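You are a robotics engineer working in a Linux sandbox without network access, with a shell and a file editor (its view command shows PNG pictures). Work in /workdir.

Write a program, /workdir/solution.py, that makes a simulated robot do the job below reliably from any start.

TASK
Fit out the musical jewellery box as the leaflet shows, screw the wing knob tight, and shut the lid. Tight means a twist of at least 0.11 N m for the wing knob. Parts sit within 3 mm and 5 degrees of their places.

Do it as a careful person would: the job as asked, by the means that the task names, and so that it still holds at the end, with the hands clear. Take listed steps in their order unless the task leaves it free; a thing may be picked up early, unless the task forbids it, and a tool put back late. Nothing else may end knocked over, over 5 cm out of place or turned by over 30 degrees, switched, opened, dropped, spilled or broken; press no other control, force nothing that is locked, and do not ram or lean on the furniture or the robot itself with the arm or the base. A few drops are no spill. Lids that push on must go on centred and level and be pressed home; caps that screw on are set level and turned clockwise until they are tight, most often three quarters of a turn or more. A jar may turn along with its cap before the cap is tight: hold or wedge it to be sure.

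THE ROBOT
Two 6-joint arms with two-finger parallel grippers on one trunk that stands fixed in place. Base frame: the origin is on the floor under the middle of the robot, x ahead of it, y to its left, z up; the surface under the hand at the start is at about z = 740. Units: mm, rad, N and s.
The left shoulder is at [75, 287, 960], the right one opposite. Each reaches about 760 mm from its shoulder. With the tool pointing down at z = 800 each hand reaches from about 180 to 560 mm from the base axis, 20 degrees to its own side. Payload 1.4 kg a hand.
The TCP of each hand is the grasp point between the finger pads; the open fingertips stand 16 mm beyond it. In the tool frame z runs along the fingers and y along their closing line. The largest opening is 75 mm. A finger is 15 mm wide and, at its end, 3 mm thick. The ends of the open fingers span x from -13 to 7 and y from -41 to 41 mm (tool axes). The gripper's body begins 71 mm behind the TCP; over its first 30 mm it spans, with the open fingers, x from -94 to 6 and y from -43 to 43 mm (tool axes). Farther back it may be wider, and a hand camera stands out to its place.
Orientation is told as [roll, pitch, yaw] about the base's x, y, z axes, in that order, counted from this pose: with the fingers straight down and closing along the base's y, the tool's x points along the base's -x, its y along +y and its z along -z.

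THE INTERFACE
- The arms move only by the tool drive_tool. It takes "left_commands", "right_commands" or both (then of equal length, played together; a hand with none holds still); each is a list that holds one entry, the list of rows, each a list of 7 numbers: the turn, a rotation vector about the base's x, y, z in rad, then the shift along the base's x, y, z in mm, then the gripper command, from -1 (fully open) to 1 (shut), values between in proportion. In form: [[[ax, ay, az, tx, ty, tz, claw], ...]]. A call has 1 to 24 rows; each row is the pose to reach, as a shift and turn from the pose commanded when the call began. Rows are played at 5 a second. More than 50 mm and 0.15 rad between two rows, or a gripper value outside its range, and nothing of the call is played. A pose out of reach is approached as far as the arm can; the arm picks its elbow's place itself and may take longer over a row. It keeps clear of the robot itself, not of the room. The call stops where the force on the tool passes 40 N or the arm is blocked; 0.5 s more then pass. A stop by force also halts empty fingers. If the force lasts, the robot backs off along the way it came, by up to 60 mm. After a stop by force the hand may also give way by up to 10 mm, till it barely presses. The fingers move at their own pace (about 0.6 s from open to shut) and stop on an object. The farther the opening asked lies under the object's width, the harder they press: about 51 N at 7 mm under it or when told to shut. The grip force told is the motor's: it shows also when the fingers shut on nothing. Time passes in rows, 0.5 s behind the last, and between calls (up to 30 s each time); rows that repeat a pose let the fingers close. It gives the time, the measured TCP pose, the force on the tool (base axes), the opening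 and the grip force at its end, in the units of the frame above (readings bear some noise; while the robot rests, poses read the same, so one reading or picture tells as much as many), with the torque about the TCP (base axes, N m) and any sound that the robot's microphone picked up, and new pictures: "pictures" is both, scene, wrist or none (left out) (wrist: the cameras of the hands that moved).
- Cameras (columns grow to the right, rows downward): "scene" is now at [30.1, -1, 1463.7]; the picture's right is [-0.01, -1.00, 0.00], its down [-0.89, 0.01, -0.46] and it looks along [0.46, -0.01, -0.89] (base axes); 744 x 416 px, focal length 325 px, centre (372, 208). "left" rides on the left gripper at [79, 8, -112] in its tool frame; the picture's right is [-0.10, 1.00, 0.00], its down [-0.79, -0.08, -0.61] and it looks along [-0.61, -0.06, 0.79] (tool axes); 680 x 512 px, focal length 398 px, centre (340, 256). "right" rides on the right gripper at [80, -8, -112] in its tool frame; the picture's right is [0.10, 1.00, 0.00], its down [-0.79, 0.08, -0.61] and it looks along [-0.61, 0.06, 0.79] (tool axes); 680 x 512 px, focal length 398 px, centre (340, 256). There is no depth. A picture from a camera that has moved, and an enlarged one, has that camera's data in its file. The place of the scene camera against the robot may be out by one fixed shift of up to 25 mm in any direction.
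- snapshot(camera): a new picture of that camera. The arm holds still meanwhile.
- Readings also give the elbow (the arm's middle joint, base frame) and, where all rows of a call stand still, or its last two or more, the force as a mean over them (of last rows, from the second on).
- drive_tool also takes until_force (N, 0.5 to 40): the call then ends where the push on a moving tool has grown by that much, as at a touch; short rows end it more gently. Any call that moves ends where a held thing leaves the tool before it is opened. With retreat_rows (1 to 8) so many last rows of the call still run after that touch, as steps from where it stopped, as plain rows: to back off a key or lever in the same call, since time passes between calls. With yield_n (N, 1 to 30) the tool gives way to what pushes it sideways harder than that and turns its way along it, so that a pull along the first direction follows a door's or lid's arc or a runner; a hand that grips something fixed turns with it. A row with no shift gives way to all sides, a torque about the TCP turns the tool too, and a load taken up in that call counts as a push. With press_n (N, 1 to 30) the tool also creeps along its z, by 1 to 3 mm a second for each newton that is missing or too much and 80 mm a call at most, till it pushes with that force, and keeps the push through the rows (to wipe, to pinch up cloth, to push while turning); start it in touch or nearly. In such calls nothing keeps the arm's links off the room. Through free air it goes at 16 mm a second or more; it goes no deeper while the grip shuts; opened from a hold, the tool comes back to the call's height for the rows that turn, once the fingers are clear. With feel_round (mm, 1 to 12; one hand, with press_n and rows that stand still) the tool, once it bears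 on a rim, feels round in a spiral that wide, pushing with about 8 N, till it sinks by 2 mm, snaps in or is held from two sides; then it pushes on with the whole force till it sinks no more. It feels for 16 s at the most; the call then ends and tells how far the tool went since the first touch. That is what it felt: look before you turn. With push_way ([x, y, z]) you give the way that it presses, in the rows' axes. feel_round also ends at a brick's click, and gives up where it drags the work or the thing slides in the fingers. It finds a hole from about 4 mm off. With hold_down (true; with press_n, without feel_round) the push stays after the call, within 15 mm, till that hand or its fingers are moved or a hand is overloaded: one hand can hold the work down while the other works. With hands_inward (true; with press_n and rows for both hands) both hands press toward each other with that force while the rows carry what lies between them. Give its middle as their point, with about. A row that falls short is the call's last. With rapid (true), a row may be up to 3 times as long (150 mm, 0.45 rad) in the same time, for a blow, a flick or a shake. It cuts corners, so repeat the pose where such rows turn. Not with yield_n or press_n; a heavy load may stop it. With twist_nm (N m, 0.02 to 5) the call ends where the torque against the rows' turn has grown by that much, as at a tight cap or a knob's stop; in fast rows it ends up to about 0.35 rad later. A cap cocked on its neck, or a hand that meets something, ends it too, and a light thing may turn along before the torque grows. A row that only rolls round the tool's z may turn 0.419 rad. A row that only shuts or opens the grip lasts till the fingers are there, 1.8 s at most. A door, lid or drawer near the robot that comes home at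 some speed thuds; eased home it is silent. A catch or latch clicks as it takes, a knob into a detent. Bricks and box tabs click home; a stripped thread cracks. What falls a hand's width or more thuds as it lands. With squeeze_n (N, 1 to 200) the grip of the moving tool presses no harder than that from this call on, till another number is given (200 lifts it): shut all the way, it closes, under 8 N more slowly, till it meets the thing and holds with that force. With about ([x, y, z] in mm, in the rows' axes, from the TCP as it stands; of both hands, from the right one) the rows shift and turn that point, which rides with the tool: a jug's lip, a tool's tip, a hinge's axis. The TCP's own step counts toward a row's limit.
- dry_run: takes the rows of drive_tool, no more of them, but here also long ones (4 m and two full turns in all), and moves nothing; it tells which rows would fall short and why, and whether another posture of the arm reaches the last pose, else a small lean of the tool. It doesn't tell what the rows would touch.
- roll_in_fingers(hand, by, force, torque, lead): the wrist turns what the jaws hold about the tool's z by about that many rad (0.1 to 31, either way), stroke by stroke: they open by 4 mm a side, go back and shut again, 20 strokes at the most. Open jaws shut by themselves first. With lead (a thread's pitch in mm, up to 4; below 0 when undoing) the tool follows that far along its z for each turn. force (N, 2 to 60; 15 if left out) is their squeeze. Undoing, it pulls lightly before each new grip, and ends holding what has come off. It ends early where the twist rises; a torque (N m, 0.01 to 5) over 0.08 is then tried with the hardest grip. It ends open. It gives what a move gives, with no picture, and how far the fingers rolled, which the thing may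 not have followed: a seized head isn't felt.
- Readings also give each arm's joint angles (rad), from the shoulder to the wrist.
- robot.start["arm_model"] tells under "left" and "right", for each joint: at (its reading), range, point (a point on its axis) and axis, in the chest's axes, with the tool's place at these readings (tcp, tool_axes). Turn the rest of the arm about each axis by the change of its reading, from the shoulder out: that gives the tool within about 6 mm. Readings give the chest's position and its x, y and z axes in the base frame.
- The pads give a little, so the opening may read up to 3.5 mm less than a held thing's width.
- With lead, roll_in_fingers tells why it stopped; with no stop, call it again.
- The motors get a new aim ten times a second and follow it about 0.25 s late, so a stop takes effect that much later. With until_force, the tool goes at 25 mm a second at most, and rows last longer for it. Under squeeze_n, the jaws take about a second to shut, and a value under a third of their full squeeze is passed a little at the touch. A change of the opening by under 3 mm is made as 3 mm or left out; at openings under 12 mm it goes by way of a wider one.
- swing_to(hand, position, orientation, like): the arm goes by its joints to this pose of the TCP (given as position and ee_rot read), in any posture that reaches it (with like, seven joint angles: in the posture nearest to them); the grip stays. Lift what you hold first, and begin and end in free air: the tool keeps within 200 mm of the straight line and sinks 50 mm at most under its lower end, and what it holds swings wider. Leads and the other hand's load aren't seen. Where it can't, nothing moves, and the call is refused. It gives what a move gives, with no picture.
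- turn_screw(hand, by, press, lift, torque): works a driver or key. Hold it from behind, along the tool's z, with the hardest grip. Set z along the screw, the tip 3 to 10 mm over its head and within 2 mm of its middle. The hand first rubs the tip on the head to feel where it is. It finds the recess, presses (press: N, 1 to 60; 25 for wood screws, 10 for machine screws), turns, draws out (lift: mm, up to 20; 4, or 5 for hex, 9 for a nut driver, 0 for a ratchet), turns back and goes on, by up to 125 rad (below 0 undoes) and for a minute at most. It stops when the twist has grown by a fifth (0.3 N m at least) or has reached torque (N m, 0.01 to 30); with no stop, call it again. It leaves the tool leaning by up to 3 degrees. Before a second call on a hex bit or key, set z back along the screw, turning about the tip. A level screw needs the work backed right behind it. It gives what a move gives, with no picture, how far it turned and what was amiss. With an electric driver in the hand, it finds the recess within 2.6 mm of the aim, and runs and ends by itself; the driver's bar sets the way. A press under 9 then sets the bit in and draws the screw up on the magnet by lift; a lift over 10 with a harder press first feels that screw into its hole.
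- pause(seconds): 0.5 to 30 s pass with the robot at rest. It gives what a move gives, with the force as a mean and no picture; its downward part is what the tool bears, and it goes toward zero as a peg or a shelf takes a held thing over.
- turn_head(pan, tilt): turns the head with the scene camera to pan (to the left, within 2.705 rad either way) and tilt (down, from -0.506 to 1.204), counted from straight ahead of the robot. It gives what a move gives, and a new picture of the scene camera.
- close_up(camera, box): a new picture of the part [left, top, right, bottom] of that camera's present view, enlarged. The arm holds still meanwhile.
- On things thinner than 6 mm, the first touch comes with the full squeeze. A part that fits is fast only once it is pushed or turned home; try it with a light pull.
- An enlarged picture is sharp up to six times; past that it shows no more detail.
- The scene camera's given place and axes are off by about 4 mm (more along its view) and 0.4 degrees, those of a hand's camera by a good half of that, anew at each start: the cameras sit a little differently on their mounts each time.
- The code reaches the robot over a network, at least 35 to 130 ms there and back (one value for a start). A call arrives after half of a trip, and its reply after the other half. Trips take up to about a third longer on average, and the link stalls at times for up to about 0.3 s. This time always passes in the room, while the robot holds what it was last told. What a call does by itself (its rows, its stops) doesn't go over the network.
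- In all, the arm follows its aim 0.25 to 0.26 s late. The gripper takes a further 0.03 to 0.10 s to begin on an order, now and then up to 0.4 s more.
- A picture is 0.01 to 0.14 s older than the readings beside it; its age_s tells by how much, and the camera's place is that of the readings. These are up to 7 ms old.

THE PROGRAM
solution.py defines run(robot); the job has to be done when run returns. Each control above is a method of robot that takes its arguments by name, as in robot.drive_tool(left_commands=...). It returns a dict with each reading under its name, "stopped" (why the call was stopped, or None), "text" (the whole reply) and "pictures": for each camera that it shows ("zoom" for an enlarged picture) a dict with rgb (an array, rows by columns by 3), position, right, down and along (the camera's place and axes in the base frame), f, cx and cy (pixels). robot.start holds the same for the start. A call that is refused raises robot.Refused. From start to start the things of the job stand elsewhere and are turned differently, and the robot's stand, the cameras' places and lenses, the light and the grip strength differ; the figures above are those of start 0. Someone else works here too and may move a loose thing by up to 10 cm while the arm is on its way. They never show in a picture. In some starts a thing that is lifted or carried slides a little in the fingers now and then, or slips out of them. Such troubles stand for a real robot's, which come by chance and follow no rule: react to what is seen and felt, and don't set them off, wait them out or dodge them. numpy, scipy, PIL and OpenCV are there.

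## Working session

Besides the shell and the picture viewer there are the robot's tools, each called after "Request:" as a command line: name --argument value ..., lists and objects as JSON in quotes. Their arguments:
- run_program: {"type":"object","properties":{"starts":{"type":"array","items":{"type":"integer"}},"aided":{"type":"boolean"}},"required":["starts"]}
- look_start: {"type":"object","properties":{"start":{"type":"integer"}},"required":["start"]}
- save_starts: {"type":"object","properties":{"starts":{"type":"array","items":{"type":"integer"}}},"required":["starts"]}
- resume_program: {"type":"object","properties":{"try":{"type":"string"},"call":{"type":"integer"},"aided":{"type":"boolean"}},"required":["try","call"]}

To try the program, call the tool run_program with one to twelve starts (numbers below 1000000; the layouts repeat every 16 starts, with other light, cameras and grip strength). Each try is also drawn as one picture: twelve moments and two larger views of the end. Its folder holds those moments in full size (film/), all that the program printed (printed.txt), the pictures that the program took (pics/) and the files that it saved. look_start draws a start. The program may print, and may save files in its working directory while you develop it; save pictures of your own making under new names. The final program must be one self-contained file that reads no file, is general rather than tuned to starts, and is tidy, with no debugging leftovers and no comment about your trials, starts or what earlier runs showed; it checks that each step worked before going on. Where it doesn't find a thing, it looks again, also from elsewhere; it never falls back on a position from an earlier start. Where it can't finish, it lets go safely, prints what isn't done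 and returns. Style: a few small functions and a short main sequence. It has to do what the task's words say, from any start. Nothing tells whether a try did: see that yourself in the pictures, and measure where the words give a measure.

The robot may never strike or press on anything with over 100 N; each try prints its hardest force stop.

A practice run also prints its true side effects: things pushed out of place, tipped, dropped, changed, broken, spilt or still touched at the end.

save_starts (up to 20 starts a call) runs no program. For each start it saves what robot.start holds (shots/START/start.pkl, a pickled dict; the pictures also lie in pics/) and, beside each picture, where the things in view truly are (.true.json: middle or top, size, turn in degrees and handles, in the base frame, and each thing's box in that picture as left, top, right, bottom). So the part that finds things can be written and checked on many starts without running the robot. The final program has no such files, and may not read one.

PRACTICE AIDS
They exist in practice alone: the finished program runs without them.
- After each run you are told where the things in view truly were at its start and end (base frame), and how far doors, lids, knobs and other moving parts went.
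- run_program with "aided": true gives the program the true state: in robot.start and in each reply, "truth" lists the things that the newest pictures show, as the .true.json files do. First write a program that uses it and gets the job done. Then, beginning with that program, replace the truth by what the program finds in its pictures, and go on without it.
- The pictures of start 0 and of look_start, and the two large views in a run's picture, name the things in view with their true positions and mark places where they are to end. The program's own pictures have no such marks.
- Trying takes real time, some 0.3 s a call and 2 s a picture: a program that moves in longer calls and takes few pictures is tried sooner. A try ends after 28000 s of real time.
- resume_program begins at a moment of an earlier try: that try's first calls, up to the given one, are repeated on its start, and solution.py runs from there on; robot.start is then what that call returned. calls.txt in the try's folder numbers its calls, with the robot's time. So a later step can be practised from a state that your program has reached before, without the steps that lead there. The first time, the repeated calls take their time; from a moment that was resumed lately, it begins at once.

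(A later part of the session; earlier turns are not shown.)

Request:
run_program --starts '[36,38,43,47]' --aided true

```text
start 36: the program ran to its end; ended at 773 s after 407 calls; force stops 0; side effects: none; picture: runs/042_start36/film.png
truly, at the start (base frame, mm): jewellery box middle [521.0, 61.0, 757.0], turned -85.0 degrees; long divider middle [572.0, 331.0, 761.0], turned -4.0 degrees; short divider middle [569.0, 286.0, 761.0], turned -4.0 degrees; short divider middle [566.0, 241.0, 761.0], turned -4.0 degrees; music movement middle [503.0, -305.0, 757.0], turned -170.0 degrees; movement cover middle [533.0, 409.0, 756.0], turned -4.0 degrees; ring roll middle [384.0, -4.0, 757.0], turned -43.0 degrees; ring roll middle [482.0, -109.0, 757.0], turned 151.0 degrees; ring roll middle [373.0, -330.0, 757.0], turned -134.0 degrees; watch pillow middle [581.0, -210.0, 757.0], turned -168.0 degrees; watch pillow middle [571.0, -132.0, 757.0], turned -10.0 degrees; earring pad middle [779.0, -351.0, 755.0], turned -32.0 degrees; wing knob middle [339.0, 199.0, 746.0], turned -142.0 degrees; divider rack middle [569.0, 286.0, 748.0], turned -94.0 degrees; parts rest middle [558.0, 407.0, 747.0], turned -4.0 degrees; jewellery box glass lid middle [655.0, 71.0, 753.0], turned to 180.0 degrees (shut 0.0, open 180.0)
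truly, at the end (base frame, mm): jewellery box middle [521.0, 61.0, 757.0], turned -85.0 degrees; long divider middle [520.0, 61.0, 759.0], turned -86.0 degrees; short divider middle [518.0, 96.0, 759.0], turned 5.0 degrees; short divider middle [524.0, 26.0, 759.0], turned 5.0 degrees; movement cover middle [549.0, 64.0, 771.0], turned -85.0 degrees; ring roll middle [384.0, -4.0, 757.0], turned -43.0 degrees; ring roll middle [482.0, -109.0, 757.0], turned 151.0 degrees; ring roll middle [373.0, -330.0, 757.0], turned -134.0 degrees; watch pillow middle [581.0, -210.0, 757.0], turned -168.0 degrees; watch pillow middle [571.0, -132.0, 757.0], turned -10.0 degrees; earring pad middle [779.0, -351.0, 755.0], turned -32.0 degrees; wing knob middle [381.0, 232.0, 753.0], turned -180.0 degrees; card drawer middle [488.0, 604.0, 755.0], turned -87.0 degrees; card drawer middle [488.0, 715.0, 755.0], turned -94.0 degrees
truly, parts that move: jewellery box glass lid turns from 0 (shut) to 180 (open) degrees: 180 at the start, 180 to 180 on the way, 180 at the end
the wing knob has slipped
no hand can move the wing knob
no hand can move the wing knob
no hand can move the wing knob
no hand can move the wing knob
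the left hand does not reach there
the left hand does not reach there
the left hand does not reach there
the left hand does not reach there
the left hand does not reach there
no hand can move the wing knob
the left hand does not reach there
the left hand does not reach there
the left hand does not reach there
the left hand does not reach there
the left hand does not reach there
left: ['screw on the wing knob', 'fit the ring roll', 'fit the ring roll', 'fit the ring roll', 'fit the earring pad', 'fit the pillow', 'fit the pillow', 'shut the lid', 'put the box back']

start 38: the program ran to its end; ended at 241 s after 150 calls; force stops 0; side effects: none; picture: runs/042_start38/film.png
truly, at the start (base frame, mm): jewellery box middle [507.0, -33.0, 757.0], turned -174.0 degrees; long divider middle [353.0, 208.0, 761.0], turned -13.0 degrees; short divider middle [342.0, 164.0, 761.0], turned -13.0 degrees; short divider middle [332.0, 120.0, 761.0], turned -13.0 degrees; music movement middle [305.0, -313.0, 757.0], turned 11.0 degrees; movement cover middle [510.0, 317.0, 756.0], turned 24.0 degrees; ring roll middle [285.0, -143.0, 757.0], turned -17.0 degrees; ring roll middle [386.0, -300.0, 757.0], turned 93.0 degrees; ring roll middle [331.0, -140.0, 757.0], turned -2.0 degrees; watch pillow middle [492.0, -400.0, 757.0], turned 156.0 degrees; watch pillow middle [588.0, -303.0, 757.0], turned 175.0 degrees; earring pad middle [392.0, -381.0, 755.0], turned 10.0 degrees; wing knob middle [427.0, 368.0, 746.0], turned -83.0 degrees; divider rack middle [342.0, 164.0, 748.0], turned -103.0 degrees; jewellery box glass lid middle [520.0, -167.0, 753.0], turned to 180.0 degrees (shut 0.0, open 180.0); parts rest middle [533.0, 327.0, 747.0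], turned 24.0 degrees
truly, at the end (base frame, mm): jewellery box middle [507.0, -33.0, 757.0], turned -174.0 degrees; long divider middle [506.0, -33.0, 759.0], turned 6.0 degrees; short divider middle [342.0, 161.0, 761.0], turned -13.0 degrees; short divider middle [472.0, -36.0, 759.0], turned 96.0 degrees; music movement middle [305.0, -313.0, 757.0], turned 11.0 degrees; movement cover middle [510.0, 317.0, 756.0], turned 24.0 degrees; ring roll middle [285.0, -143.0, 757.0], turned -17.0 degrees; ring roll middle [386.0, -300.0, 757.0], turned 93.0 degrees; ring roll middle [331.0, -140.0, 757.0], turned -2.0 degrees; watch pillow middle [492.0, -400.0, 757.0], turned 156.0 degrees; watch pillow middle [588.0, -303.0, 757.0], turned 175.0 degrees; earring pad middle [392.0, -381.0, 755.0], turned 10.0 degrees; wing knob middle [427.0, 368.0, 746.0], turned -83.0 degrees; card drawer middle [388.0, 504.0, 755.0], turned -87.0 degrees; card drawer middle [388.0, 615.0, 755.0], turned -94.0 degrees; brooch pad middle [520.0, 505.0, 751.0], turned -87.0 degrees
truly, parts that move: jewellery box glass lid turns from 0 (shut) to 180 (open) degrees: 180 at the start, 180 to 180 on the way, 180 at the end
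no hand can move the short divider
no hand can move the short divider
no hand can move the short divider
no hand can move the short divider
no hand can move the short divider
no hand can move the short divider
the right hand does not reach there
the right hand does not reach there
the right hand does not reach there
the right hand does not reach there
the right hand does not reach there
left: ['fit the short divider', 'fit the movement', 'fit the cover', 'screw on the wing knob', 'fit the ring roll', 'fit the ring roll', 'fit the ring roll', 'fit the earring pad', 'fit the pillow', 'fit the pillow', 'shut the lid', 'put the box back']

start 43: the program ran to its end; ended at 1394 s after 853 calls; force stops 0; side effects: none; picture: runs/042_start43/film.png
truly, at the start (base frame, mm): jewellery box middle [503.0, -44.0, 757.0], turned -96.0 degrees; long divider middle [566.0, 255.0, 761.0], turned -9.0 degrees; short divider middle [558.0, 211.0, 761.0], turned -9.0 degrees; short divider middle [551.0, 166.0, 761.0], turned -9.0 degrees; music movement middle [321.0, -312.0, 757.0], turned -119.0 degrees; movement cover middle [528.0, 367.0, 756.0], turned -25.0 degrees; ring roll middle [376.0, -22.0, 757.0], turned 168.0 degrees; ring roll middle [594.0, -259.0, 757.0], turned 117.0 degrees; ring roll middle [626.0, -320.0, 757.0], turned -52.0 degrees; watch pillow middle [466.0, -262.0, 757.0], turned 168.0 degrees; watch pillow middle [320.0, -189.0, 757.0], turned -109.0 degrees; earring pad middle [488.0, -351.0, 755.0], turned 26.0 degrees; wing knob middle [335.0, 162.0, 746.0], turned -39.0 degrees; divider rack middle [558.0, 211.0, 748.0], turned -99.0 degrees; parts rest middle [551.0, 357.0, 747.0], turned -25.0 degrees; jewellery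 box glass lid middle [636.0, -58.0, 753.0], turned to 180.0 degrees (shut 0.0, open 180.0)
truly, at the end (base frame, mm): jewellery box middle [503.0, -41.0, 757.0], turned -97.0 degrees; long divider middle [503.0, -42.0, 759.0], turned -97.0 degrees; short divider middle [508.0, -6.0, 759.0], turned -7.0 degrees; short divider middle [499.0, -77.0, 759.0], turned -7.0 degrees; movement cover middle [531.0, -45.0, 771.0], turned -97.0 degrees; ring roll middle [376.0, -22.0, 757.0], turned 168.0 degrees; ring roll middle [594.0, -259.0, 757.0], turned 117.0 degrees; ring roll middle [626.0, -320.0, 757.0], turned -52.0 degrees; watch pillow middle [466.0, -262.0, 757.0], turned 168.0 degrees; watch pillow middle [320.0, -189.0, 757.0], turned -109.0 degrees; earring pad middle [488.0, -351.0, 755.0], turned 26.0 degrees; wing knob middle [540.0, -46.0, 787.0], turned -153.0 degrees; card drawer middle [438.0, 554.0, 755.0], turned -87.0 degrees; card drawer middle [438.0, 665.0, 755.0], turned -94.0 degrees
truly, parts that move: jewellery box glass lid turns from 0 (shut) to 180 (open) degrees: 180 at the start, 180 to 180 on the way, 180 at the end
the wing knob does not get tight
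the wing knob has come off
no hand can move the wing knob
no hand can move the wing knob
no hand can move the wing knob
no hand can move the wing knob
the left hand does not reach there
the left hand does not reach there
the left hand does not reach there
the left hand does not reach there
the left hand does not reach there
left: ['screw on the wing knob', 'fit the ring roll', 'fit the ring roll', 'fit the ring roll', 'fit the earring pad', 'fit the pillow', 'fit the pillow', 'shut the lid', 'put the box back']

start 47: the program ran to its end; ended at 455 s after 294 calls; force stops 0; side effects: none; picture: runs/042_start47/film.png
truly, at the start (base frame, mm): jewellery box middle [514.0, -84.0, 757.0], turned -91.0 degrees; long divider middle [472.0, 171.0, 761.0], turned 13.0 degrees; short divider middle [482.0, 127.0, 761.0], turned 13.0 degrees; short divider middle [491.0, 83.0, 761.0], turned 13.0 degrees; music movement middle [542.0, -379.0, 757.0], turned 46.0 degrees; movement cover middle [498.0, 258.0, 756.0], turned -2.0 degrees; ring roll middle [626.0, -324.0, 757.0], turned -92.0 degrees; ring roll middle [409.0, -130.0, 757.0], turned 176.0 degrees; ring roll middle [599.0, -267.0, 757.0], turned 114.0 degrees; watch pillow middle [305.0, -240.0, 757.0], turned -136.0 degrees; watch pillow middle [708.0, -369.0, 757.0], turned 14.0 degrees; earring pad middle [498.0, -466.0, 755.0], turned -176.0 degrees; wing knob middle [459.0, 352.0, 746.0], turned -170.0 degrees; card drawer middle [438.0, 454.0, 755.0], turned -87.0 degrees; card drawer middle [438.0, 565.0, 755.0], turned -94.0 degrees; brooch pad middle [570.0, 455.0, 751.0], turned -87.0 degrees
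truly, at the end (base frame, mm): jewellery box middle [514.0, -84.0, 757.0], turned -91.0 degrees; long divider middle [514.0, -84.0, 759.0], turned 89.0 degrees; short divider middle [514.0, -49.0, 759.0], turned -1.0 degrees; short divider middle [513.0, -119.0, 759.0], turned -1.0 degrees; music movement middle [544.0, -84.0, 763.0], turned -91.0 degrees; movement cover middle [375.0, 94.0, 742.0], turned -120.0 degrees; ring roll middle [626.0, -324.0, 757.0], turned -92.0 degrees; ring roll middle [409.0, -130.0, 757.0], turned 176.0 degrees; ring roll middle [599.0, -267.0, 757.0], turned 114.0 degrees; watch pillow middle [305.0, -240.0, 757.0], turned -136.0 degrees; watch pillow middle [708.0, -369.0, 757.0], turned 14.0 degrees; earring pad middle [498.0, -466.0, 755.0], turned -176.0 degrees; wing knob middle [459.0, 352.0, 746.0], turned -170.0 degrees; card drawer middle [438.0, 454.0, 755.0], turned -87.0 degrees; card drawer middle [438.0, 565.0, 755.0], turned -94.0 degrees
truly, parts that move: jewellery box glass lid turns from 0 (shut) to 180 (open) degrees: 180 at the start, 180 to 180 on the way, 180 at the end
no hand can move the cover
no hand can move the cover
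no hand can move the cover
no hand can move the cover
no hand can move the cover
no hand can move the cover
left: ['fit the cover', 'screw on the wing knob', 'fit the ring roll', 'fit the ring roll', 'fit the ring roll', 'fit the earring pad', 'fit the pillow', 'fit the pillow', 'shut the lid', 'put the box back']
```

```bash
cd /workdir && cat runs/042_start38/notes.txt | cut -c1-190
```

```text
0 0s CHECKPOINT 0 0
0 0s STEP fit the long divider
14 14s survey []
19 34s learn left 0.72 [-11.6 -8.3 -1.7 0.2 1.2 1.6]
26 50s learn right 0.67 [-8.5 -14.1 -1.7 -1.1 0.2 -0.4]
26 50s way long divider 5.22 [('left', 30, 5.1, 25.1, 0), ('left', 30, 5.1, 21.1, 0)]
32 66s sight rack 0.62 [0.9 2.0 -3.0 0.2 0.3 0.1]
34 68s sight long divider 0.62 [0.7 0.1 -0.1 0.1 0.1 0.1]
39 74s seize 4.20 5.10
42 77s held 0.58 [-0.1 -0.1 0.0 -0.1 0.1 -0.1]
42 77s way long divider 4.33 [('left', False, 5.1, 0, 0), ('left', 30, 5.1, 21.1, 0)]
46 86s held 0.69 [0.2 0.1 -0.1 -0.2 0.3 -0.2]
46 86s sight box 0.66 [0.0 -2.0 4.5 -0.7 -0.3 -0.0]
49 91s held 0.70 [0.2 0.1 -0.2 -0.3 0.3 -0.2]
49 91s sight box 0.67 [-1.1 -0.9 -0.5 -0.0 0.0 -0.0]
54 98s peck [2.5 -2.3 10.0 -0.6 -0.6 -0.0] [-0.5 -0.2 0.2 0.2 0.1 -0.1] 2.40
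68 114s peck [2.4 -0.9 5.7 -0.6 -0.8 -0.1] [0.8 -0.8 1.2 -0.2 -0.4 0.0] 3.90
76 124s peck [2.0 -1.9 6.9 -0.5 -0.6 -0.1] [-0.0 1.1 -3.8 0.4 0.0 0.1] 0.90
77 126s down 0 [-0.4 0.3 2.6 0.1 -0.2 0.0]
78 128s down 3 [-0.8 1.0 0.2 -0.1 0.2 -0.0]
80 128s held 0.78 [-0.2 -0.1 0.4 -0.2 0.2 -0.0]
80 128s sight box 0.60 [0.8 0.5 0.3 -0.1 0.1 0.2]
80 128s release [-0.8 -0.4 0.4 0.0 -0.0 -0.3]
85 136s sight box 0.66 [0.5 0.0 1.5 -0.1 -0.2 -0.0]
85 136s inspect long divider 0.77 [0.7 -0.1 -0.8 0.2 -0.2 -0.2]
85 136s proud -0.46
86 136s TRUTH long divider [ 1.  -0.1 19. ] 0 {'tilt': 0, 'foot_top_z': [746.0, 772.0]}
86 136s CHECKPOINT 1 86
86 136s STEP fit the short divider
86 136s way short divider 2.06 [('right', 10, 5.1, 25.1, 0), ('right', 10, 5.1, 21.1, 0)]
93 156s sight rack 0.66 [0.1 -2.4 2.4 0.1 0.1 -0.2]
95 158s sight short divider 0.62 [-0.5 0.4 0.0 -0.0 -0.0 0.1]
103 167s seize 4.20 5.10
106 171s held 0.68 [-1.1 0.1 -1.1 -0.3 -1.1 -0.0]
106 171s way short divider 1.65 [('right', False, 5.1, 0, 0), ('right', 11, 5.1, 21.1, 0)]
110 183s held 0.67 [-1.6 0.1 -0.8 0.1 -0.0 -0.1]
110 183s sight box 0.67 [-2.2 3.3 -3.3 0.3 0.3 -0.1]
113 187s held 0.68 [-1.7 0.1 -0.8 0.1 0.1 -0.1]
113 187s sight box 0.67 [-0.5 1.0 0.1 -0.1 0.0 0.3]
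123 200s peck [3.7 1.4 10.1 0.4 -1.1 0.1] [-0.6 0.4 -8.7 -0.3 0.5 -0.0] 0.80
124 202s down 0 [1.0 -0.6 1.2 -0.2 0.1 -0.2]
126 203s held 0.70 [-1.8 0.4 -1.2 -0.3 -0.9 0.1]
126 203s sight box 0.67 [1.4 -1.6 0.5 -0.0 -0.1 -0.2]
126 203s release [0.4 0.6 1.2 -1.1 -0.4 -0.1]
131 210s sight box 0.65 [0.0 1.2 0.8 -0.0 -0.1 0.0]
131 210s inspect short divider 0.87 [1.2 0.7 -0.1 0.4 -2.5 0.1]
131 210s proud 0.13
132 210s TRUTH short divider [35.1 -0.7 19. ] 0 {'tilt': 0, 'foot_top_z': [746.0, 772.0]}
132 210s CHECKPOINT 2 132
132 210s STEP fit the short divider
132 210s way short divider inf None
132 210s TROUBLE no hand can move the short divider
133 210s TRUTH lid [180.0] [([507.0, -33.0, 757.0], -174.0)]
135 216s way short divider inf None
135 216s TROUBLE no hand can move the short divider
136 216s TRUTH lid [180.0] [([507.0, -33.0, 757.0], -174.0)]
138 219s way short divider inf None
138 219s TROUBLE no hand can move the short divider
139 219s TRUTH lid [180.0] [([507.0, -33.0, 757.0], -174.0)]
141 223s way short divider inf None
141 223s TROUBLE no hand can move the short divider
142 223s TRUTH lid [180.0] [([507.0, -33.0, 757.0], -174.0)]
144 228s way short divider inf None
144 228s TROUBLE no hand can move the short divider
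145 228s TRUTH lid [180.0] [([507.0, -33.0, 757.0], -174.0)]
146 231s way short divider inf None
146 231s TROUBLE no hand can move the short divider
147 231s TRUTH lid [180.0] [([507.0, -33.0, 757.0], -174.0)]
```

```bash
cd /workdir && grep -v -E "CHECKPOINT" runs/042_start36/notes.txt | cut -c1-170 | sed -n '12,200p'
```

```text
45 86s sight box 0.72 [-1.0 -0.1 -0.1 -1.0 -0.0 0.1]
48 90s held 0.72 [-2.9 -0.1 -0.8 -0.4 0.8 0.0]
48 90s sight box 0.72 [0.6 -0.1 0.3 -0.1 -0.2 0.1]
57 102s peck [4.4 -1.6 13.1 -0.4 -1.1 0.0] [0.9 -0.1 1.1 0.0 0.0 0.0] 1.20
69 116s peck [2.6 -1.6 7.9 -0.2 -0.7 -0.2] [-2.0 0.1 -6.0 0.3 0.6 -0.2] 1.70
70 118s down 0 [-0.0 -0.7 2.8 -0.0 -0.1 -0.1]
71 119s down 3 [-1.4 0.2 -0.5 0.1 -0.1 -0.2]
73 120s held 0.77 [-2.3 -0.2 -0.9 -0.4 1.0 0.0]
73 120s sight box 0.69 [-0.3 0.0 0.2 -0.0 -0.0 -0.1]
73 120s release [-0.6 0.2 0.4 0.2 -0.1 -0.1]
78 128s sight box 0.69 [0.5 -0.4 1.9 -0.1 -0.1 -0.1]
78 128s inspect long divider 0.80 [-0.8 -0.3 -0.6 -0.2 1.7 -0.3]
78 128s proud -0.42
79 128s TRUTH long divider [-0.1 -1.  19. ] 0 {'tilt': 0, 'foot_top_z': [746.0, 772.0]}
79 128s STEP fit the short divider
79 128s way short divider 2.73 [('left', 20, 5.1, 25.1, 0), ('left', 20, 5.1, 21.1, 0)]
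83 136s sight rack 0.62 [-1.0 -3.7 -2.7 0.7 1.1 0.2]
85 138s sight short divider 0.72 [-0.8 -1.0 0.0 -0.0 -0.4 0.0]
92 146s seize 4.00 5.10
95 150s held 0.75 [-1.6 -0.1 -0.4 -0.5 0.9 0.0]
95 150s way short divider 2.22 [('left', False, 5.1, 0, 0), ('left', 21, 5.1, 21.1, 0)]
98 155s held 0.74 [-1.2 -0.2 -0.5 -0.4 1.2 0.1]
98 155s sight box 0.66 [-3.1 1.7 0.1 -0.2 0.4 0.3]
101 159s held 0.80 [-1.3 -0.2 -0.5 -0.4 1.1 0.1]
101 159s sight box 0.66 [-0.2 0.0 0.2 0.0 -0.1 -0.1]
106 167s peck [3.3 -2.3 13.5 -0.6 -0.9 -0.0] [-0.9 1.0 -1.5 0.3 0.5 0.1] 3.60
110 173s peck [2.3 -1.4 7.9 -0.4 -0.7 0.2] [-0.4 0.2 -1.4 0.2 0.2 0.1] 3.30
114 179s peck [1.8 -1.5 6.0 -0.2 -0.4 -0.0] [0.2 -0.7 -2.1 0.3 0.2 -0.1] 2.30
119 185s peck [2.8 -2.2 9.7 -0.4 -0.7 0.2] [-0.4 -0.3 -1.4 0.2 0.3 0.0] 4.20
128 196s peck [1.4 -1.3 5.7 -0.4 -0.5 -0.1] [-1.0 -0.5 -3.9 0.1 0.2 -0.1] 1.50
129 199s down 0 [0.3 -0.8 2.0 -0.1 -0.1 0.0]
131 200s held 0.82 [-0.9 -0.2 -0.6 -0.3 1.2 0.1]
131 200s sight box 0.67 [-0.0 -1.4 0.3 -0.1 -0.0 0.0]
131 200s release [-0.1 0.1 1.4 -0.1 -0.0 -0.1]
136 207s sight box 0.67 [0.2 -1.1 1.7 -0.2 -0.1 -0.2]
136 207s inspect short divider 0.88 [0.3 0.2 0.1 0.2 0.5 0.0]
136 207s proud 0.66
137 207s TRUTH short divider [35.1 -0.1 19. ] 0 {'tilt': 0, 'foot_top_z': [746.0, 772.0]}
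137 207s STEP fit the short divider
137 207s way short divider 1.85 [('left', 10, 5.1, 25.1, 0), ('left', 10, 5.1, 21.1, 0)]
141 215s sight rack 0.64 [-2.4 -1.0 -3.2 0.6 0.5 0.0]
143 217s sight short divider 0.68 [-1.2 1.0 0.3 0.0 -0.3 0.0]
151 226s seize 4.00 5.10
154 230s held 0.73 [-2.3 -0.1 -0.5 -0.4 -0.2 -0.1]
154 230s way short divider 1.39 [('left', False, 5.1, 0, 0), ('left', 10, 5.1, 21.1, 0)]
157 234s held 0.81 [-2.0 -0.1 -0.5 -0.4 0.1 -0.1]
157 234s sight box 0.74 [-2.6 2.2 0.2 -0.6 0.2 0.1]
160 239s held 0.83 [-2.0 -0.1 -0.5 -0.4 0.0 -0.1]
160 239s sight box 0.72 [0.1 -1.1 0.7 -0.3 -0.0 -0.2]
168 251s peck [1.7 -0.7 5.7 -0.2 -0.5 -0.0] [-1.1 0.2 -3.1 0.2 0.3 0.0] 2.50
172 256s peck [3.9 -1.7 10.8 -0.6 -1.3 0.1] [-1.2 0.2 -2.9 0.0 0.2 0.1] 2.40
176 262s peck [2.2 -1.2 5.4 -0.2 -0.4 -0.1] [0.0 -0.3 -5.9 0.3 0.4 -0.1] 0.50
177 264s down 0 [-0.3 0.4 2.2 0.0 -0.0 -0.0]
179 265s held 0.81 [-0.8 -0.2 -0.5 -0.3 1.1 0.1]
179 265s sight box 0.70 [-0.1 0.1 -0.4 0.1 -0.0 0.0]
179 265s release [-0.7 -0.3 3.1 -0.2 1.0 -0.2]
184 273s sight box 0.74 [0.1 -0.4 1.2 -0.0 -0.1 -0.1]
184 273s inspect short divider 0.89 [0.2 0.3 0.2 0.6 0.3 -0.0]
184 273s proud 0.41
185 273s TRUTH short divider [-35.1   0.1  19. ] -1 {'tilt': 0, 'foot_top_z': [746.0, 772.0]}
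185 273s STEP fit the movement
185 273s way movement 7.35 [('right', 40, 26, 46, 0), ('right', 40, 26, 42, 0)]
191 289s sight movement 0.64 [-7.3 3.2 -10.1 -1.5 0.0 0.2]
193 291s sight movement 0.60 [-0.5 2.5 -0.1 -0.2 -0.1 0.1]
199 298s seize 24.90 26
202 302s held 0.69 [-2.3 0.2 -2.1 0.0 -0.3 0.3]
202 302s way movement 5.81 [('right', False, 26, 0, 0), ('right', 40, 26, 42, 0)]
205 308s held 0.72 [-2.1 0.1 -2.4 0.2 -0.3 0.3]
205 308s sight box 0.74 [0.3 8.8 4.6 0.4 -0.7 -0.2]
208 314s held 0.68 [-2.2 0.2 -2.2 -0.0 -0.4 0.2]
208 314s sight box 0.75 [-1.7 1.3 -2.0 -0.1 0.1 0.1]
221 331s peck [0.5 0.6 3.2 0.4 -0.5 0.0] [-0.1 -0.5 -1.3 0.1 -0.4 -0.1] 1.50
235 347s peck [-0.5 -1.7 0.0 0.4 -0.6 -0.0] [-0.6 -2.1 -5.7 0.2 -0.5 0.1] 0.70
236 349s down 0 [-0.2 -0.5 2.3 -0.1 -0.1 -0.0]
238 349s held 0.62 [-2.3 0.2 -2.0 0.3 -1.1 0.5]
238 349s sight box 0.70 [0.1 -0.1 0.9 0.2 -0.0 -0.0]
238 349s release [0.3 -0.7 1.9 -0.2 -0.8 -0.4]
243 357s sight box 0.75 [1.0 -0.8 1.9 0.0 -0.1 -0.1]
243 357s inspect movement 0.66 [0.1 -0.4 -0.1 0.3 0.3 -0.2]
243 357s proud 0.17
244 357s TRUTH music movement [ 0.5 29.1 23. ] 0 {'tilt': 0, 'foot_top_z': [746.0, 781.0]}
244 357s STEP fit the cover
244 357s way cover 4.08 [('left', 20, 62, 75, 0), ('left', 20, 62, 75, 3)]
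250 377s sight cover 0.82 [-12.8 3.5 -0.2 0.8 0.7 0.5]
252 379s sight cover 0.84 [0.0 0.3 -0.3 -0.1 0.1 0.1]
257 385s seize 61.30 62
260 389s held 0.84 [2.4 -0.1 -1.1 -0.5 -0.2 -0.2]
260 389s way cover 4.85 [('left', False, 62, 0, 0), ('left', 20, 62, 75, 3)]
263 395s held 0.81 [2.8 -0.1 -1.4 0.5 -0.1 0.2]
263 395s sight box 0.69 [-1.9 -8.8 0.9 -0.9 -0.2 0.3]
266 400s held 0.83 [3.2 -0.2 -1.8 0.3 0.4 0.1]
266 400s sight box 0.70 [-1.5 -2.2 -0.9 0.1 0.0 -0.2]
272 410s peck [1.9 -1.2 7.5 -0.2 -0.1 -0.0] [-1.3 0.8 -5.6 0.4 0.9 0.0] 1.10
273 411s down 0 [-0.8 -0.2 4.9 -0.0 0.1 0.1]
275 412s held 0.80 [2.7 -0.2 -1.5 -0.1 -0.7 -0.2]
275 412s sight box 0.72 [0.4 -0.6 1.0 -0.1 -0.0 0.1]
275 412s release [-0.9 0.5 3.6 0.4 -0.8 0.4]
281 421s sight box 0.73 [0.9 1.0 1.3 -0.2 -0.2 0.0]
281 421s inspect cover 0.87 [-1.3 1.0 0.6 0.5 -2.0 0.3]
281 421s proud 1.67
282 421s TRUTH movement cover [-0.5 28.2 31. ] 0 {'tilt': 0, 'foot_top_z': [769.0, 774.0]}
282 421s STEP screw on the wing knob
282 421s way wing knob 17.83 [('left', 10, 12, 32, 0), ('right', 0, 4, 20, 0)]
286 438s sight wing knob 0.63 [-9.8 -4.0 -3.0 -0.2 -0.1 0.4]
288 441s sight wing knob 0.60 [-0.3 -1.9 -0.7 0.0 -0.0 -0.6]
293 447s seize 11.00 12
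296 451s held 0.64 [-1.0 -0.3 -0.4 0.0 0.6 0.0]
296 451s way wing knob 17.48 [('left', False, 12, 0, 0), ('right', 0, 4, 20, 0)]
298 462s held 0.56 [-1.0 -0.1 -0.2 0.0 1.2 -0.3]
303 471s pass 0.43 [-2.4 11.1 -2.5 -1.5 -0.1 1.5]
305 474s pass 0.40 [0.3 0.7 0.8 -0.2 -0.2 0.1]
313 485s seize 3.20 4
317 494s held 0.67 [-3.1 -0.1 -0.8 -0.1 0.2 -0.3]
317 494s way wing knob 8.96 [('right', False, 4, 0, 0), ('right', 0, 4, 20, 0)]
320 505s held 0.52 [-3.1 -0.1 -0.8 -0.0 0.4 -0.1]
326 515s way wing knob 6.82 [('left', 30, 4, 24, 0), ('left', 30, 4, 20, 0)]
333 533s sight wing knob 0.59 [1.1 -13.3 0.5 -0.1 -0.3 0.1]
335 535s sight wing knob 0.55 [-2.0 -2.5 0.8 0.0 0.0 -0.3]
340 542s seize 2.80 4
343 546s held 0.15 [0.4 0.3 0.1 0.1 -0.1 -0.2]
343 546s TROUBLE the wing knob has slipped
344 546s TRUTH lid [180.0] [([521.0, 61.0, 757.0], -85.0)]
346 547s held 0.16 [0.4 0.3 0.2 0.1 -0.1 -0.2]
363 566s survey ['wing knob']
367 593s learn left 0.70 [-9.2 -3.5 -1.3 0.3 0.6 -0.0]
373 611s learn right 0.74 [-5.9 9.1 -2.3 -0.2 0.3 0.1]
378 626s search left []
383 654s search right []
387 678s search left []
390 698s search right []
393 720s search left [array([156.,  32., 746.])]
393 720s way wing knob inf None
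393 720s TROUBLE no hand can move the wing knob
394 720s TRUTH lid [180.0] [([521.0, 61.0, 757.0], -85.0)]
395 740s way wing knob inf None
395 740s TROUBLE no hand can move the wing knob
396 740s TRUTH lid [180.0] [([521.0, 61.0, 757.0], -85.0)]
397 745s way wing knob inf None
397 745s TROUBLE no hand can move the wing knob
398 745s TRUTH lid [180.0] [([521.0, 61.0, 757.0], -85.0)]
399 752s way wing knob inf None
399 752s TROUBLE no hand can move the wing knob
400 752s TRUTH lid [] [([521.0, 61.0, 757.0], -85.0)]
403 761s way wing knob inf None
403 761s TROUBLE no hand can move the wing knob
404 761s TRUTH lid [] [([521.0, 61.0, 757.0], -85.0)]
```

```bash
cd /workdir && grep -v -E "CHECKPOINT" runs/042_start43/notes.txt | cut -c1-150 | awk '/STEP fit the cover/{f=1} f' | grep -v -E "sight box|TRUTH lid" | head -120
```

```text
291 402s STEP fit the cover
291 402s way cover 7.02 [('left', 40, 62, 75, 0), ('left', 40, 62, 75, 3)]
297 419s sight cover 0.79 [-13.3 3.7 -5.1 0.4 0.7 1.0]
299 421s sight cover 0.78 [0.0 -0.2 0.1 0.0 -0.0 0.1]
304 427s seize 61.20 62
307 431s held 0.81 [0.7 -0.1 -2.6 -0.5 0.1 -0.2]
307 431s way cover 5.93 [('left', False, 62, 0, 0), ('left', 40, 62, 75, 5)]
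310 436s held 0.74 [0.9 -0.2 -3.5 -0.2 -0.5 -0.0]
313 443s held 0.80 [1.2 -0.1 -3.3 -0.5 -0.6 -0.2]
320 453s peck [2.3 -2.1 9.1 -0.7 -0.7 0.0] [-1.5 0.5 -5.5 0.2 0.5 -0.1] 1.00
321 454s down 0 [-0.5 0.9 5.0 0.1 -0.0 0.1]
323 455s held 0.61 [-0.7 0.2 -0.5 -0.1 -1.4 0.1]
323 455s release [3.2 1.1 3.9 -0.3 -1.0 -0.3]
340 474s inspect cover 0.80 [-2.7 0.5 1.1 0.5 -2.2 1.2]
340 474s proud 2.46
341 474s TRUTH movement cover [-0.9 28.1 31. ] 0 {'tilt': 0, 'foot_top_z': [769.0, 774.0]}
346 489s pressed [-3.23  0.86  1.94] [-5.45  3.92  0.59]
352 496s inspect cover 0.75 [-1.8 1.3 0.7 -0.7 -2.6 -0.4]
352 496s proud 2.07
353 496s TRUTH movement cover [-1.  29.1 31. ] -1 {'tilt': 0, 'foot_top_z': [769.0, 774.0]}
353 496s STEP screw on the wing knob
353 496s way wing knob 13.48 [('left', 10, 12, 32, 0), ('right', 20, 4, 20, 0)]
357 514s sight wing knob 0.59 [-14.0 -2.3 -2.4 0.2 -0.1 -0.7]
359 516s sight wing knob 0.52 [-0.2 -2.0 -1.9 0.0 -0.0 -0.2]
363 521s seize 11.00 12
366 525s held 0.49 [-1.2 -0.1 0.8 0.0 0.1 -0.6]
366 525s way wing knob 13.17 [('left', False, 12, 0, 0), ('right', 20, 4, 20, 0)]
368 534s held 0.51 [-1.4 -0.1 1.1 -0.0 0.1 -0.4]
373 544s pass 0.38 [11.7 3.1 -2.9 1.1 -0.1 0.0]
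375 547s pass 0.39 [1.1 0.2 0.5 0.1 0.1 -0.1]
380 554s seize 3.00 4
384 563s held 0.59 [-0.7 -0.0 0.2 0.2 -0.8 0.3]
384 563s way wing knob 5.26 [('right', False, 4, 0, 0), ('right', 19, 4, 20, 0)]
388 572s held 0.66 [-0.3 -0.0 -0.1 -0.0 -0.9 0.0]
391 580s held 0.64 [-0.4 0.1 0.3 -0.1 -0.5 -0.2]
402 594s peck [2.2 0.9 7.4 0.0 0.0 -0.0] [-0.2 0.6 1.7 -0.3 0.5 -0.0] 4.00
412 606s peck [1.3 0.8 3.7 -0.0 -0.0 0.1] [-0.2 0.6 -0.1 -0.1 0.3 0.0] 3.40
417 612s peck [1.3 1.2 5.8 0.2 -0.3 0.0] [-0.2 0.6 -0.1 -0.1 0.2 0.1] 2.60
431 627s peck [1.1 -0.4 2.1 -0.1 0.2 -0.2] [0.1 -0.7 -0.1 -0.2 0.4 -0.1] 3.20
435 633s peck [1.6 0.5 5.1 0.2 -0.3 0.0] [0.1 0.6 -1.2 -0.0 0.1 0.1] 3.50
436 633s SPY in [(' knob', [-1.0, 38.1], 2, [779.0, 806.0]), ('ement', [-0.0, 29.2], 2, [746.0, 783.0]), ('cover', [-1.3, 31.0], 2, [769.0, 776.0])]
438 638s held 0.39 [0.4 0.0 0.3 -0.1 -0.5 -0.1]
438 638s thread 85 [1.1 -0.9 0.7 0.5 -0.3 -84.7] [-5.3, -5.4, 1.0]
439 638s SPY turned [(' knob', [0.9, 39.3], 2, [779.0, 805.0]), ('ement', [0.8, 30.3], 2, [746.0, 783.0]), ('cover', [-0.3, 31.1], 2, [769.0, 776.0])]
444 646s inspect wing knob 0.45 [-0.2 -1.0 -0.6 -0.3 -0.6 0.1]
444 646s proud -0.45
445 646s TRUTH wing knob [ 1.1 37.3 51. ] -25 {'tilt': 0, 'foot_top_z': [779.0, 804.0]}
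445 646s strokes right 20.00 -110.00
452 662s stroke [0.05]
456 669s inspect wing knob 0.65 [-0.7 -0.1 -1.6 0.5 -0.3 -7.9]
466 686s stroke [0.06, 0.02, 0.07, 0.06, 0.05, 0.07, 0.05, 0.07]
470 693s inspect wing knob 0.55 [0.5 0.0 0.2 -0.2 0.2 -48.1]
480 710s stroke [0.01, 0.0, 0.04, 0.09, 0.05, 0.05, 0.06, 0.02]
484 717s inspect wing knob 0.70 [-0.1 0.1 -0.1 -0.5 -0.0 47.6]
487 726s STOPPED stopped in row 5 (right hand): the held thing left the tool; the commanded pose is now the measured one
495 736s stroke [0.02, 0.04, 0.06, 0.01, 0.07, 0.06, 0.09, 0.04]
499 743s inspect wing knob 0.67 [0.1 0.3 -0.0 -0.4 -0.2 44.0]
509 760s stroke [0.04, 0.06, 0.07, 0.05, 0.02, 0.08, 0.05, 0.06]
513 767s inspect wing knob 0.67 [0.1 0.6 -0.3 -0.7 -0.3 44.4]
523 786s stroke [0.05, 0.04, 0.04, 0.03, 0.03, 0.07, 0.09, 0.08]
527 793s inspect wing knob 0.60 [0.7 0.7 -0.2 -0.5 -0.5 -46.8]
537 812s stroke [0.01, 0.04, 0.06, 0.08, 0.04, 0.05, 0.11, 0.04]
541 819s inspect wing knob 0.69 [-0.0 0.4 0.2 -0.4 -0.3 43.8]
551 836s stroke [0.05, 0.08, 0.07, 0.05, 0.05, 0.03, 0.06, 0.05]
555 843s inspect wing knob 0.53 [0.6 0.5 1.0 -0.1 -1.0 -43.7]
565 862s stroke [0.03, 0.04, 0.02, 0.05, 0.06, 0.06, 0.05, 0.08]
569 869s inspect wing knob 0.66 [0.0 0.5 0.7 -0.3 -0.4 40.0]
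579 885s stroke [0.04, 0.07, 0.06, 0.08, 0.08, 0.09, 0.07, 0.05]
583 892s inspect wing knob 0.65 [0.1 0.9 0.5 -0.2 -0.3 33.8]
593 910s stroke [0.0, 0.02, 0.06, 0.06, 0.05, 0.03, 0.05, 0.06]
598 918s inspect wing knob 0.57 [0.0 0.9 -0.0 -0.3 -1.1 -23.7]
608 935s stroke [0.01, 0.04, 0.03, 0.08, 0.03, 0.06, 0.05, 0.08]
612 942s inspect wing knob 0.63 [0.1 0.9 1.1 -0.4 -0.3 28.3]
622 959s stroke [0.04, 0.05, 0.06, 0.05, 0.05, 0.06, 0.07, 0.08]
626 966s inspect wing knob 0.49 [0.8 0.8 1.5 0.3 -0.6 -40.7]
636 983s stroke [0.02, 0.06, 0.07, 0.01, 0.04, 0.05, 0.05, 0.07]
640 990s inspect wing knob 0.63 [0.1 0.9 1.1 -0.2 -0.3 24.5]
650 1006s stroke [0.01, 0.0, 0.05, 0.05, 0.05, 0.05, 0.08, 0.05]
654 1013s inspect wing knob 0.23 [-0.2 0.8 1.2 -0.1 0.2 13.5]
664 1029s stroke [0.03, 0.04, 0.04, 0.04, 0.06, 0.03, 0.07, 0.07]
668 1036s inspect wing knob 0.66 [0.1 0.9 0.6 -0.5 -0.3 39.3]
678 1052s stroke [0.03, 0.05, 0.01, 0.0, 0.08, 0.07, 0.03, 0.04]
682 1060s inspect wing knob 0.58 [0.4 0.6 0.9 -0.3 -0.6 -46.7]
692 1076s stroke [0.03, 0.01, 0.05, 0.03, 0.06, 0.05, 0.06, 0.06]
696 1083s inspect wing knob 0.69 [0.0 0.9 0.2 -0.4 -0.1 49.4]
699 1091s STOPPED stopped in row 4 (right hand): the held thing left the tool; the commanded pose is now the measured one
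707 1101s stroke [0.01, 0.06, 0.05, 0.04, 0.08, 0.05, 0.05, 0.07]
711 1108s inspect wing knob 0.24 [1.6 -1.2 -3.9 0.4 0.0 -2.9]
721 1125s stroke [0.03, 0.02, 0.05, 0.04, 0.01, 0.06, 0.06, 0.1]
725 1132s inspect wing knob 0.65 [0.1 0.9 0.2 -0.6 -0.2 42.0]
735 1148s stroke [0.0, 0.04, 0.06, 0.06, 0.03, 0.02, 0.06, 0.05]
739 1156s inspect wing knob 0.19 [-2.6 -0.9 1.3 -0.3 -1.3 -12.0]
742 1164s STOPPED stopped in row 3 (right hand): the held thing left the tool; the commanded pose is now the measured one
750 1174s stroke [0.02, 0.05, 0.03, 0.08, 0.05, 0.04, 0.08, 0.04]
754 1181s inspect wing knob 0.46 [0.9 -0.1 0.4 -1.1 -1.1 -40.1]
754 1181s TROUBLE the wing knob does not get tight
759 1188s inspect wing knob 0.52 [0.9 0.7 -0.8 0.3 -0.2 -40.8]
759 1188s proud -0.77
760 1188s TRUTH wing knob [ 0.  38.2 47. ] 32 {'tilt': 0, 'foot_top_z': [774.0, 800.0]}
760 1188s strokes right 20.00 -110.00
768 1209s stroke [0.05]
772 1216s inspect wing knob 0.46 [0.6 0.2 -0.3 -0.4 -0.9 -36.2]
782 1232s stroke [0.04, 0.06, 0.03, 0.04, 0.04, 0.08, 0.04, 0.07]
786 1239s inspect wing knob 0.18 [-1.1 1.2 3.4 -0.2 0.2 -15.8]
789 1247s STOPPED stopped in row 5 (right hand): the held thing left the tool; the commanded pose is now the measured one
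797 1257s stroke [0.01, 0.02, 0.03, 0.02, 0.02, 0.09, 0.08, 0.05]
801 1264s inspect wing knob 0.26 [2.2 -2.2 -5.1 0.7 1.3 17.5]
805 1271s tight 1 0.39 [np.float64(0.04015293503826367), np.float64(0.005011847530941)]
809 1275s inspect wing knob 0.25 [1.0 -1.6 -3.7 0.2 0.6 33.5]
809 1275s proud -3.54
810 1275s TRUTH wing knob [ 0.5 37.3 47. ] 34 {'tilt': 0, 'foot_top_z': [774.0, 799.0]}
810 1275s TROUBLE the wing knob has come off
826 1289s survey ['wing knob']
830 1315s learn left 0.60 [-10.7 -0.5 1.6 -0.1 0.5 0.4]
836 1332s learn right 0.62 [-2.6 -0.2 -3.2 -0.5 0.2 0.1]
841 1348s search left [array([623.,  63., 766.])]
841 1348s way wing knob inf None
841 1348s TROUBLE no hand can move the wing knob
843 1367s way wing knob inf None
843 1367s TROUBLE no hand can move the wing knob
```

```bash
cd /workdir && grep -v -E "CHECKPOINT" runs/042_start47/notes.txt | cut -c1-150 | awk '/STEP fit the cover/{f=1} f' | grep -v -E "TRUTH lid" | head -40; grep -E "peck|proud|release" runs/042_start47/notes.txt runs/042_start43/notes.txt -h | cut -c1-100 | head -50
```

```text
232 337s STEP fit the cover
232 337s way cover 6.08 [('left', 0, 62, 75, 0), ('left', 0, 62, 75, 0)]
237 356s sight cover 0.70 [-3.7 1.7 -5.6 0.1 0.6 -0.3]
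239 358s sight cover 0.82 [0.1 0.1 0.4 0.1 0.2 -0.1]
246 365s seize 61.60 62
249 369s held 0.78 [0.3 -0.2 -1.5 0.0 -0.2 -0.2]
249 369s way cover inf None
249 369s TROUBLE no hand can move the cover
252 372s held 0.81 [0.2 -0.2 -1.3 0.1 -0.2 -0.2]
252 372s way cover inf None
252 372s TROUBLE no hand can move the cover
255 374s held 0.81 [0.2 -0.2 -1.3 0.1 -0.2 -0.2]
255 374s way cover inf None
255 374s TROUBLE no hand can move the cover
258 376s held 0.82 [0.2 -0.2 -1.2 0.1 -0.2 -0.2]
276 398s survey []
280 414s learn left 0.75 [-0.5 -4.7 8.8 -0.8 -0.3 -0.3]
286 430s learn right 0.68 [-4.8 2.9 -2.5 0.0 0.2 0.3]
286 430s way cover inf None
286 430s TROUBLE no hand can move the cover
288 438s way cover inf None
288 438s TROUBLE no hand can move the cover
290 443s way cover inf None
290 443s TROUBLE no hand can move the cover
48 78s peck [3.3 0.4 8.9 0.1 -0.8 0.0] [0.5 -0.5 1.0 -0.2 0.1 -0.0] 4.50
56 87s peck [2.8 0.4 6.4 0.1 -0.6 0.0] [-0.3 -0.2 -6.0 -0.2 0.5 0.0] 1.60
59 90s release [-0.1 1.5 1.6 -0.5 -0.3 0.2]
64 97s proud -0.16
94 137s peck [3.3 1.8 9.4 0.5 -0.9 0.0] [2.9 0.9 1.1 0.1 -0.5 -0.1] 4.20
104 148s peck [2.3 1.0 7.1 0.5 -0.7 -0.1] [1.5 0.4 0.4 0.1 -0.3 -0.1] 5.40
110 155s peck [2.4 1.4 8.5 0.2 -0.4 0.0] [-1.1 -0.8 -7.9 -0.5 0.9 0.0] 1.30
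113 158s release [-1.3 -0.2 0.1 0.0 -0.9 0.1]
118 165s proud 1.66
155 219s peck [2.0 -1.3 6.1 0.1 0.0 -0.1] [-0.0 -0.0 -2.0 0.6 0.5 -0.2] 3.20
159 225s peck [1.5 -1.4 7.2 -0.0 -0.2 -0.0] [-1.2 1.1 -5.5 0.8 0.7 -0.1] 0.90
162 228s release [-0.8 0.0 1.9 -0.2 0.1 -0.1]
167 235s proud 0.63
223 327s peck [3.2 2.0 10.6 0.5 -0.9 -0.1] [-1.4 -0.2 -6.4 -0.2 0.5 -0.0] 1.00
226 329s release [0.4 0.5 1.1 -0.3 -0.9 0.0]
231 337s proud 0.91
67 110s peck [-2.3 1.0 1.7 0.3 0.4 -0.2] [-3.7 1.1 -1.6 0.3 0.8 -0.2] 1.10
75 119s peck [1.6 -0.5 5.5 -0.2 -0.4 -0.1] [-1.4 2.3 -8.2 0.3 0.7 0.0] 1.70
78 123s release [0.4 0.2 1.0 -0.6 -0.3 -0.2]
83 131s proud -0.06
117 176s peck [-0.9 -2.1 5.8 -0.8 -0.4 -0.2] [-3.2 -0.7 -3.8 -0.1 0.2 -0.1] 1.70
120 179s release [-1.1 0.5 1.8 -0.1 0.3 -0.1]
125 187s proud 0.62
164 235s peck [2.5 -1.7 6.0 -0.4 -0.6 0.0] [1.2 -1.3 0.6 -0.2 -0.2 -0.1] 4.20
173 246s peck [2.1 -1.5 6.4 -0.6 -0.6 0.1] [0.3 -0.5 0.6 -0.3 -0.2 -0.0] 3.50
181 255s peck [2.6 -1.7 8.5 -0.5 -0.6 -0.1] [-0.2 -1.2 -2.4 0.0 0.2 -0.1] 1.70
185 261s peck [2.0 -1.7 9.4 -0.6 -0.7 0.1] [-1.8 0.8 -2.4 0.2 0.4 0.0] 3.60
195 272s peck [1.7 -0.7 6.0 -0.5 -0.7 -0.1] [-1.1 1.0 -2.4 0.1 0.1 -0.1] 2.50
211 291s peck [1.3 -0.6 6.3 -0.5 -0.6 0.1] [-0.8 1.0 -2.3 0.1 0.0 0.1] 2.70
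215 297s peck [1.9 -1.0 7.1 -0.5 -0.8 -0.1] [-1.4 0.4 -2.7 0.1 0.1 -0.0] 5.30
229 312s peck [2.6 -0.7 7.0 -0.9 -1.4 0.0] [0.5 -0.1 -2.6 -0.6 -0.8 0.0] 1.20
234 319s peck [1.9 -1.7 7.5 -0.7 -1.0 0.1] [0.2 0.1 -2.2 -0.2 -0.3 0.0] 4.00
240 326s peck [1.6 -1.6 6.1 -1.0 -1.3 -0.0] [-1.6 1.1 -7.4 -0.2 -0.2 -0.0] 1.00
244 331s release [-1.9 0.3 -1.2 -0.0 1.3 -0.4]
249 338s proud 0.68
282 393s peck [2.5 2.0 8.4 0.3 -0.6 0.1] [-1.1 0.6 -4.6 -0.0 0.6 0.2] 1.50
285 395s release [0.0 -0.9 0.5 0.0 -0.9 0.1]
290 402s proud 1.07
320 453s peck [2.3 -2.1 9.1 -0.7 -0.7 0.0] [-1.5 0.5 -5.5 0.2 0.5 -0.1] 1.00
323 455s release [3.2 1.1 3.9 -0.3 -1.0 -0.3]
340 474s proud 2.46
352 496s proud 2.07
402 594s peck [2.2 0.9 7.4 0.0 0.0 -0.0] [-0.2 0.6 1.7 -0.3 0.5 -0.0] 4.00
412 606s peck [1.3 0.8 3.7 -0.0 -0.0 0.1] [-0.2 0.6 -0.1 -0.1 0.3 0.0] 3.40
417 612s peck [1.3 1.2 5.8 0.2 -0.3 0.0] [-0.2 0.6 -0.1 -0.1 0.2 0.1] 2.60
431 627s peck [1.1 -0.4 2.1 -0.1 0.2 -0.2] [0.1 -0.7 -0.1 -0.2 0.4 -0.1] 3.20
435 633s peck [1.6 0.5 5.1 0.2 -0.3 0.0] [0.1 0.6 -1.2 -0.0 0.1 0.1] 3.50
444 646s proud -0.45
759 1188s proud -0.77
809 1275s proud -3.54
```

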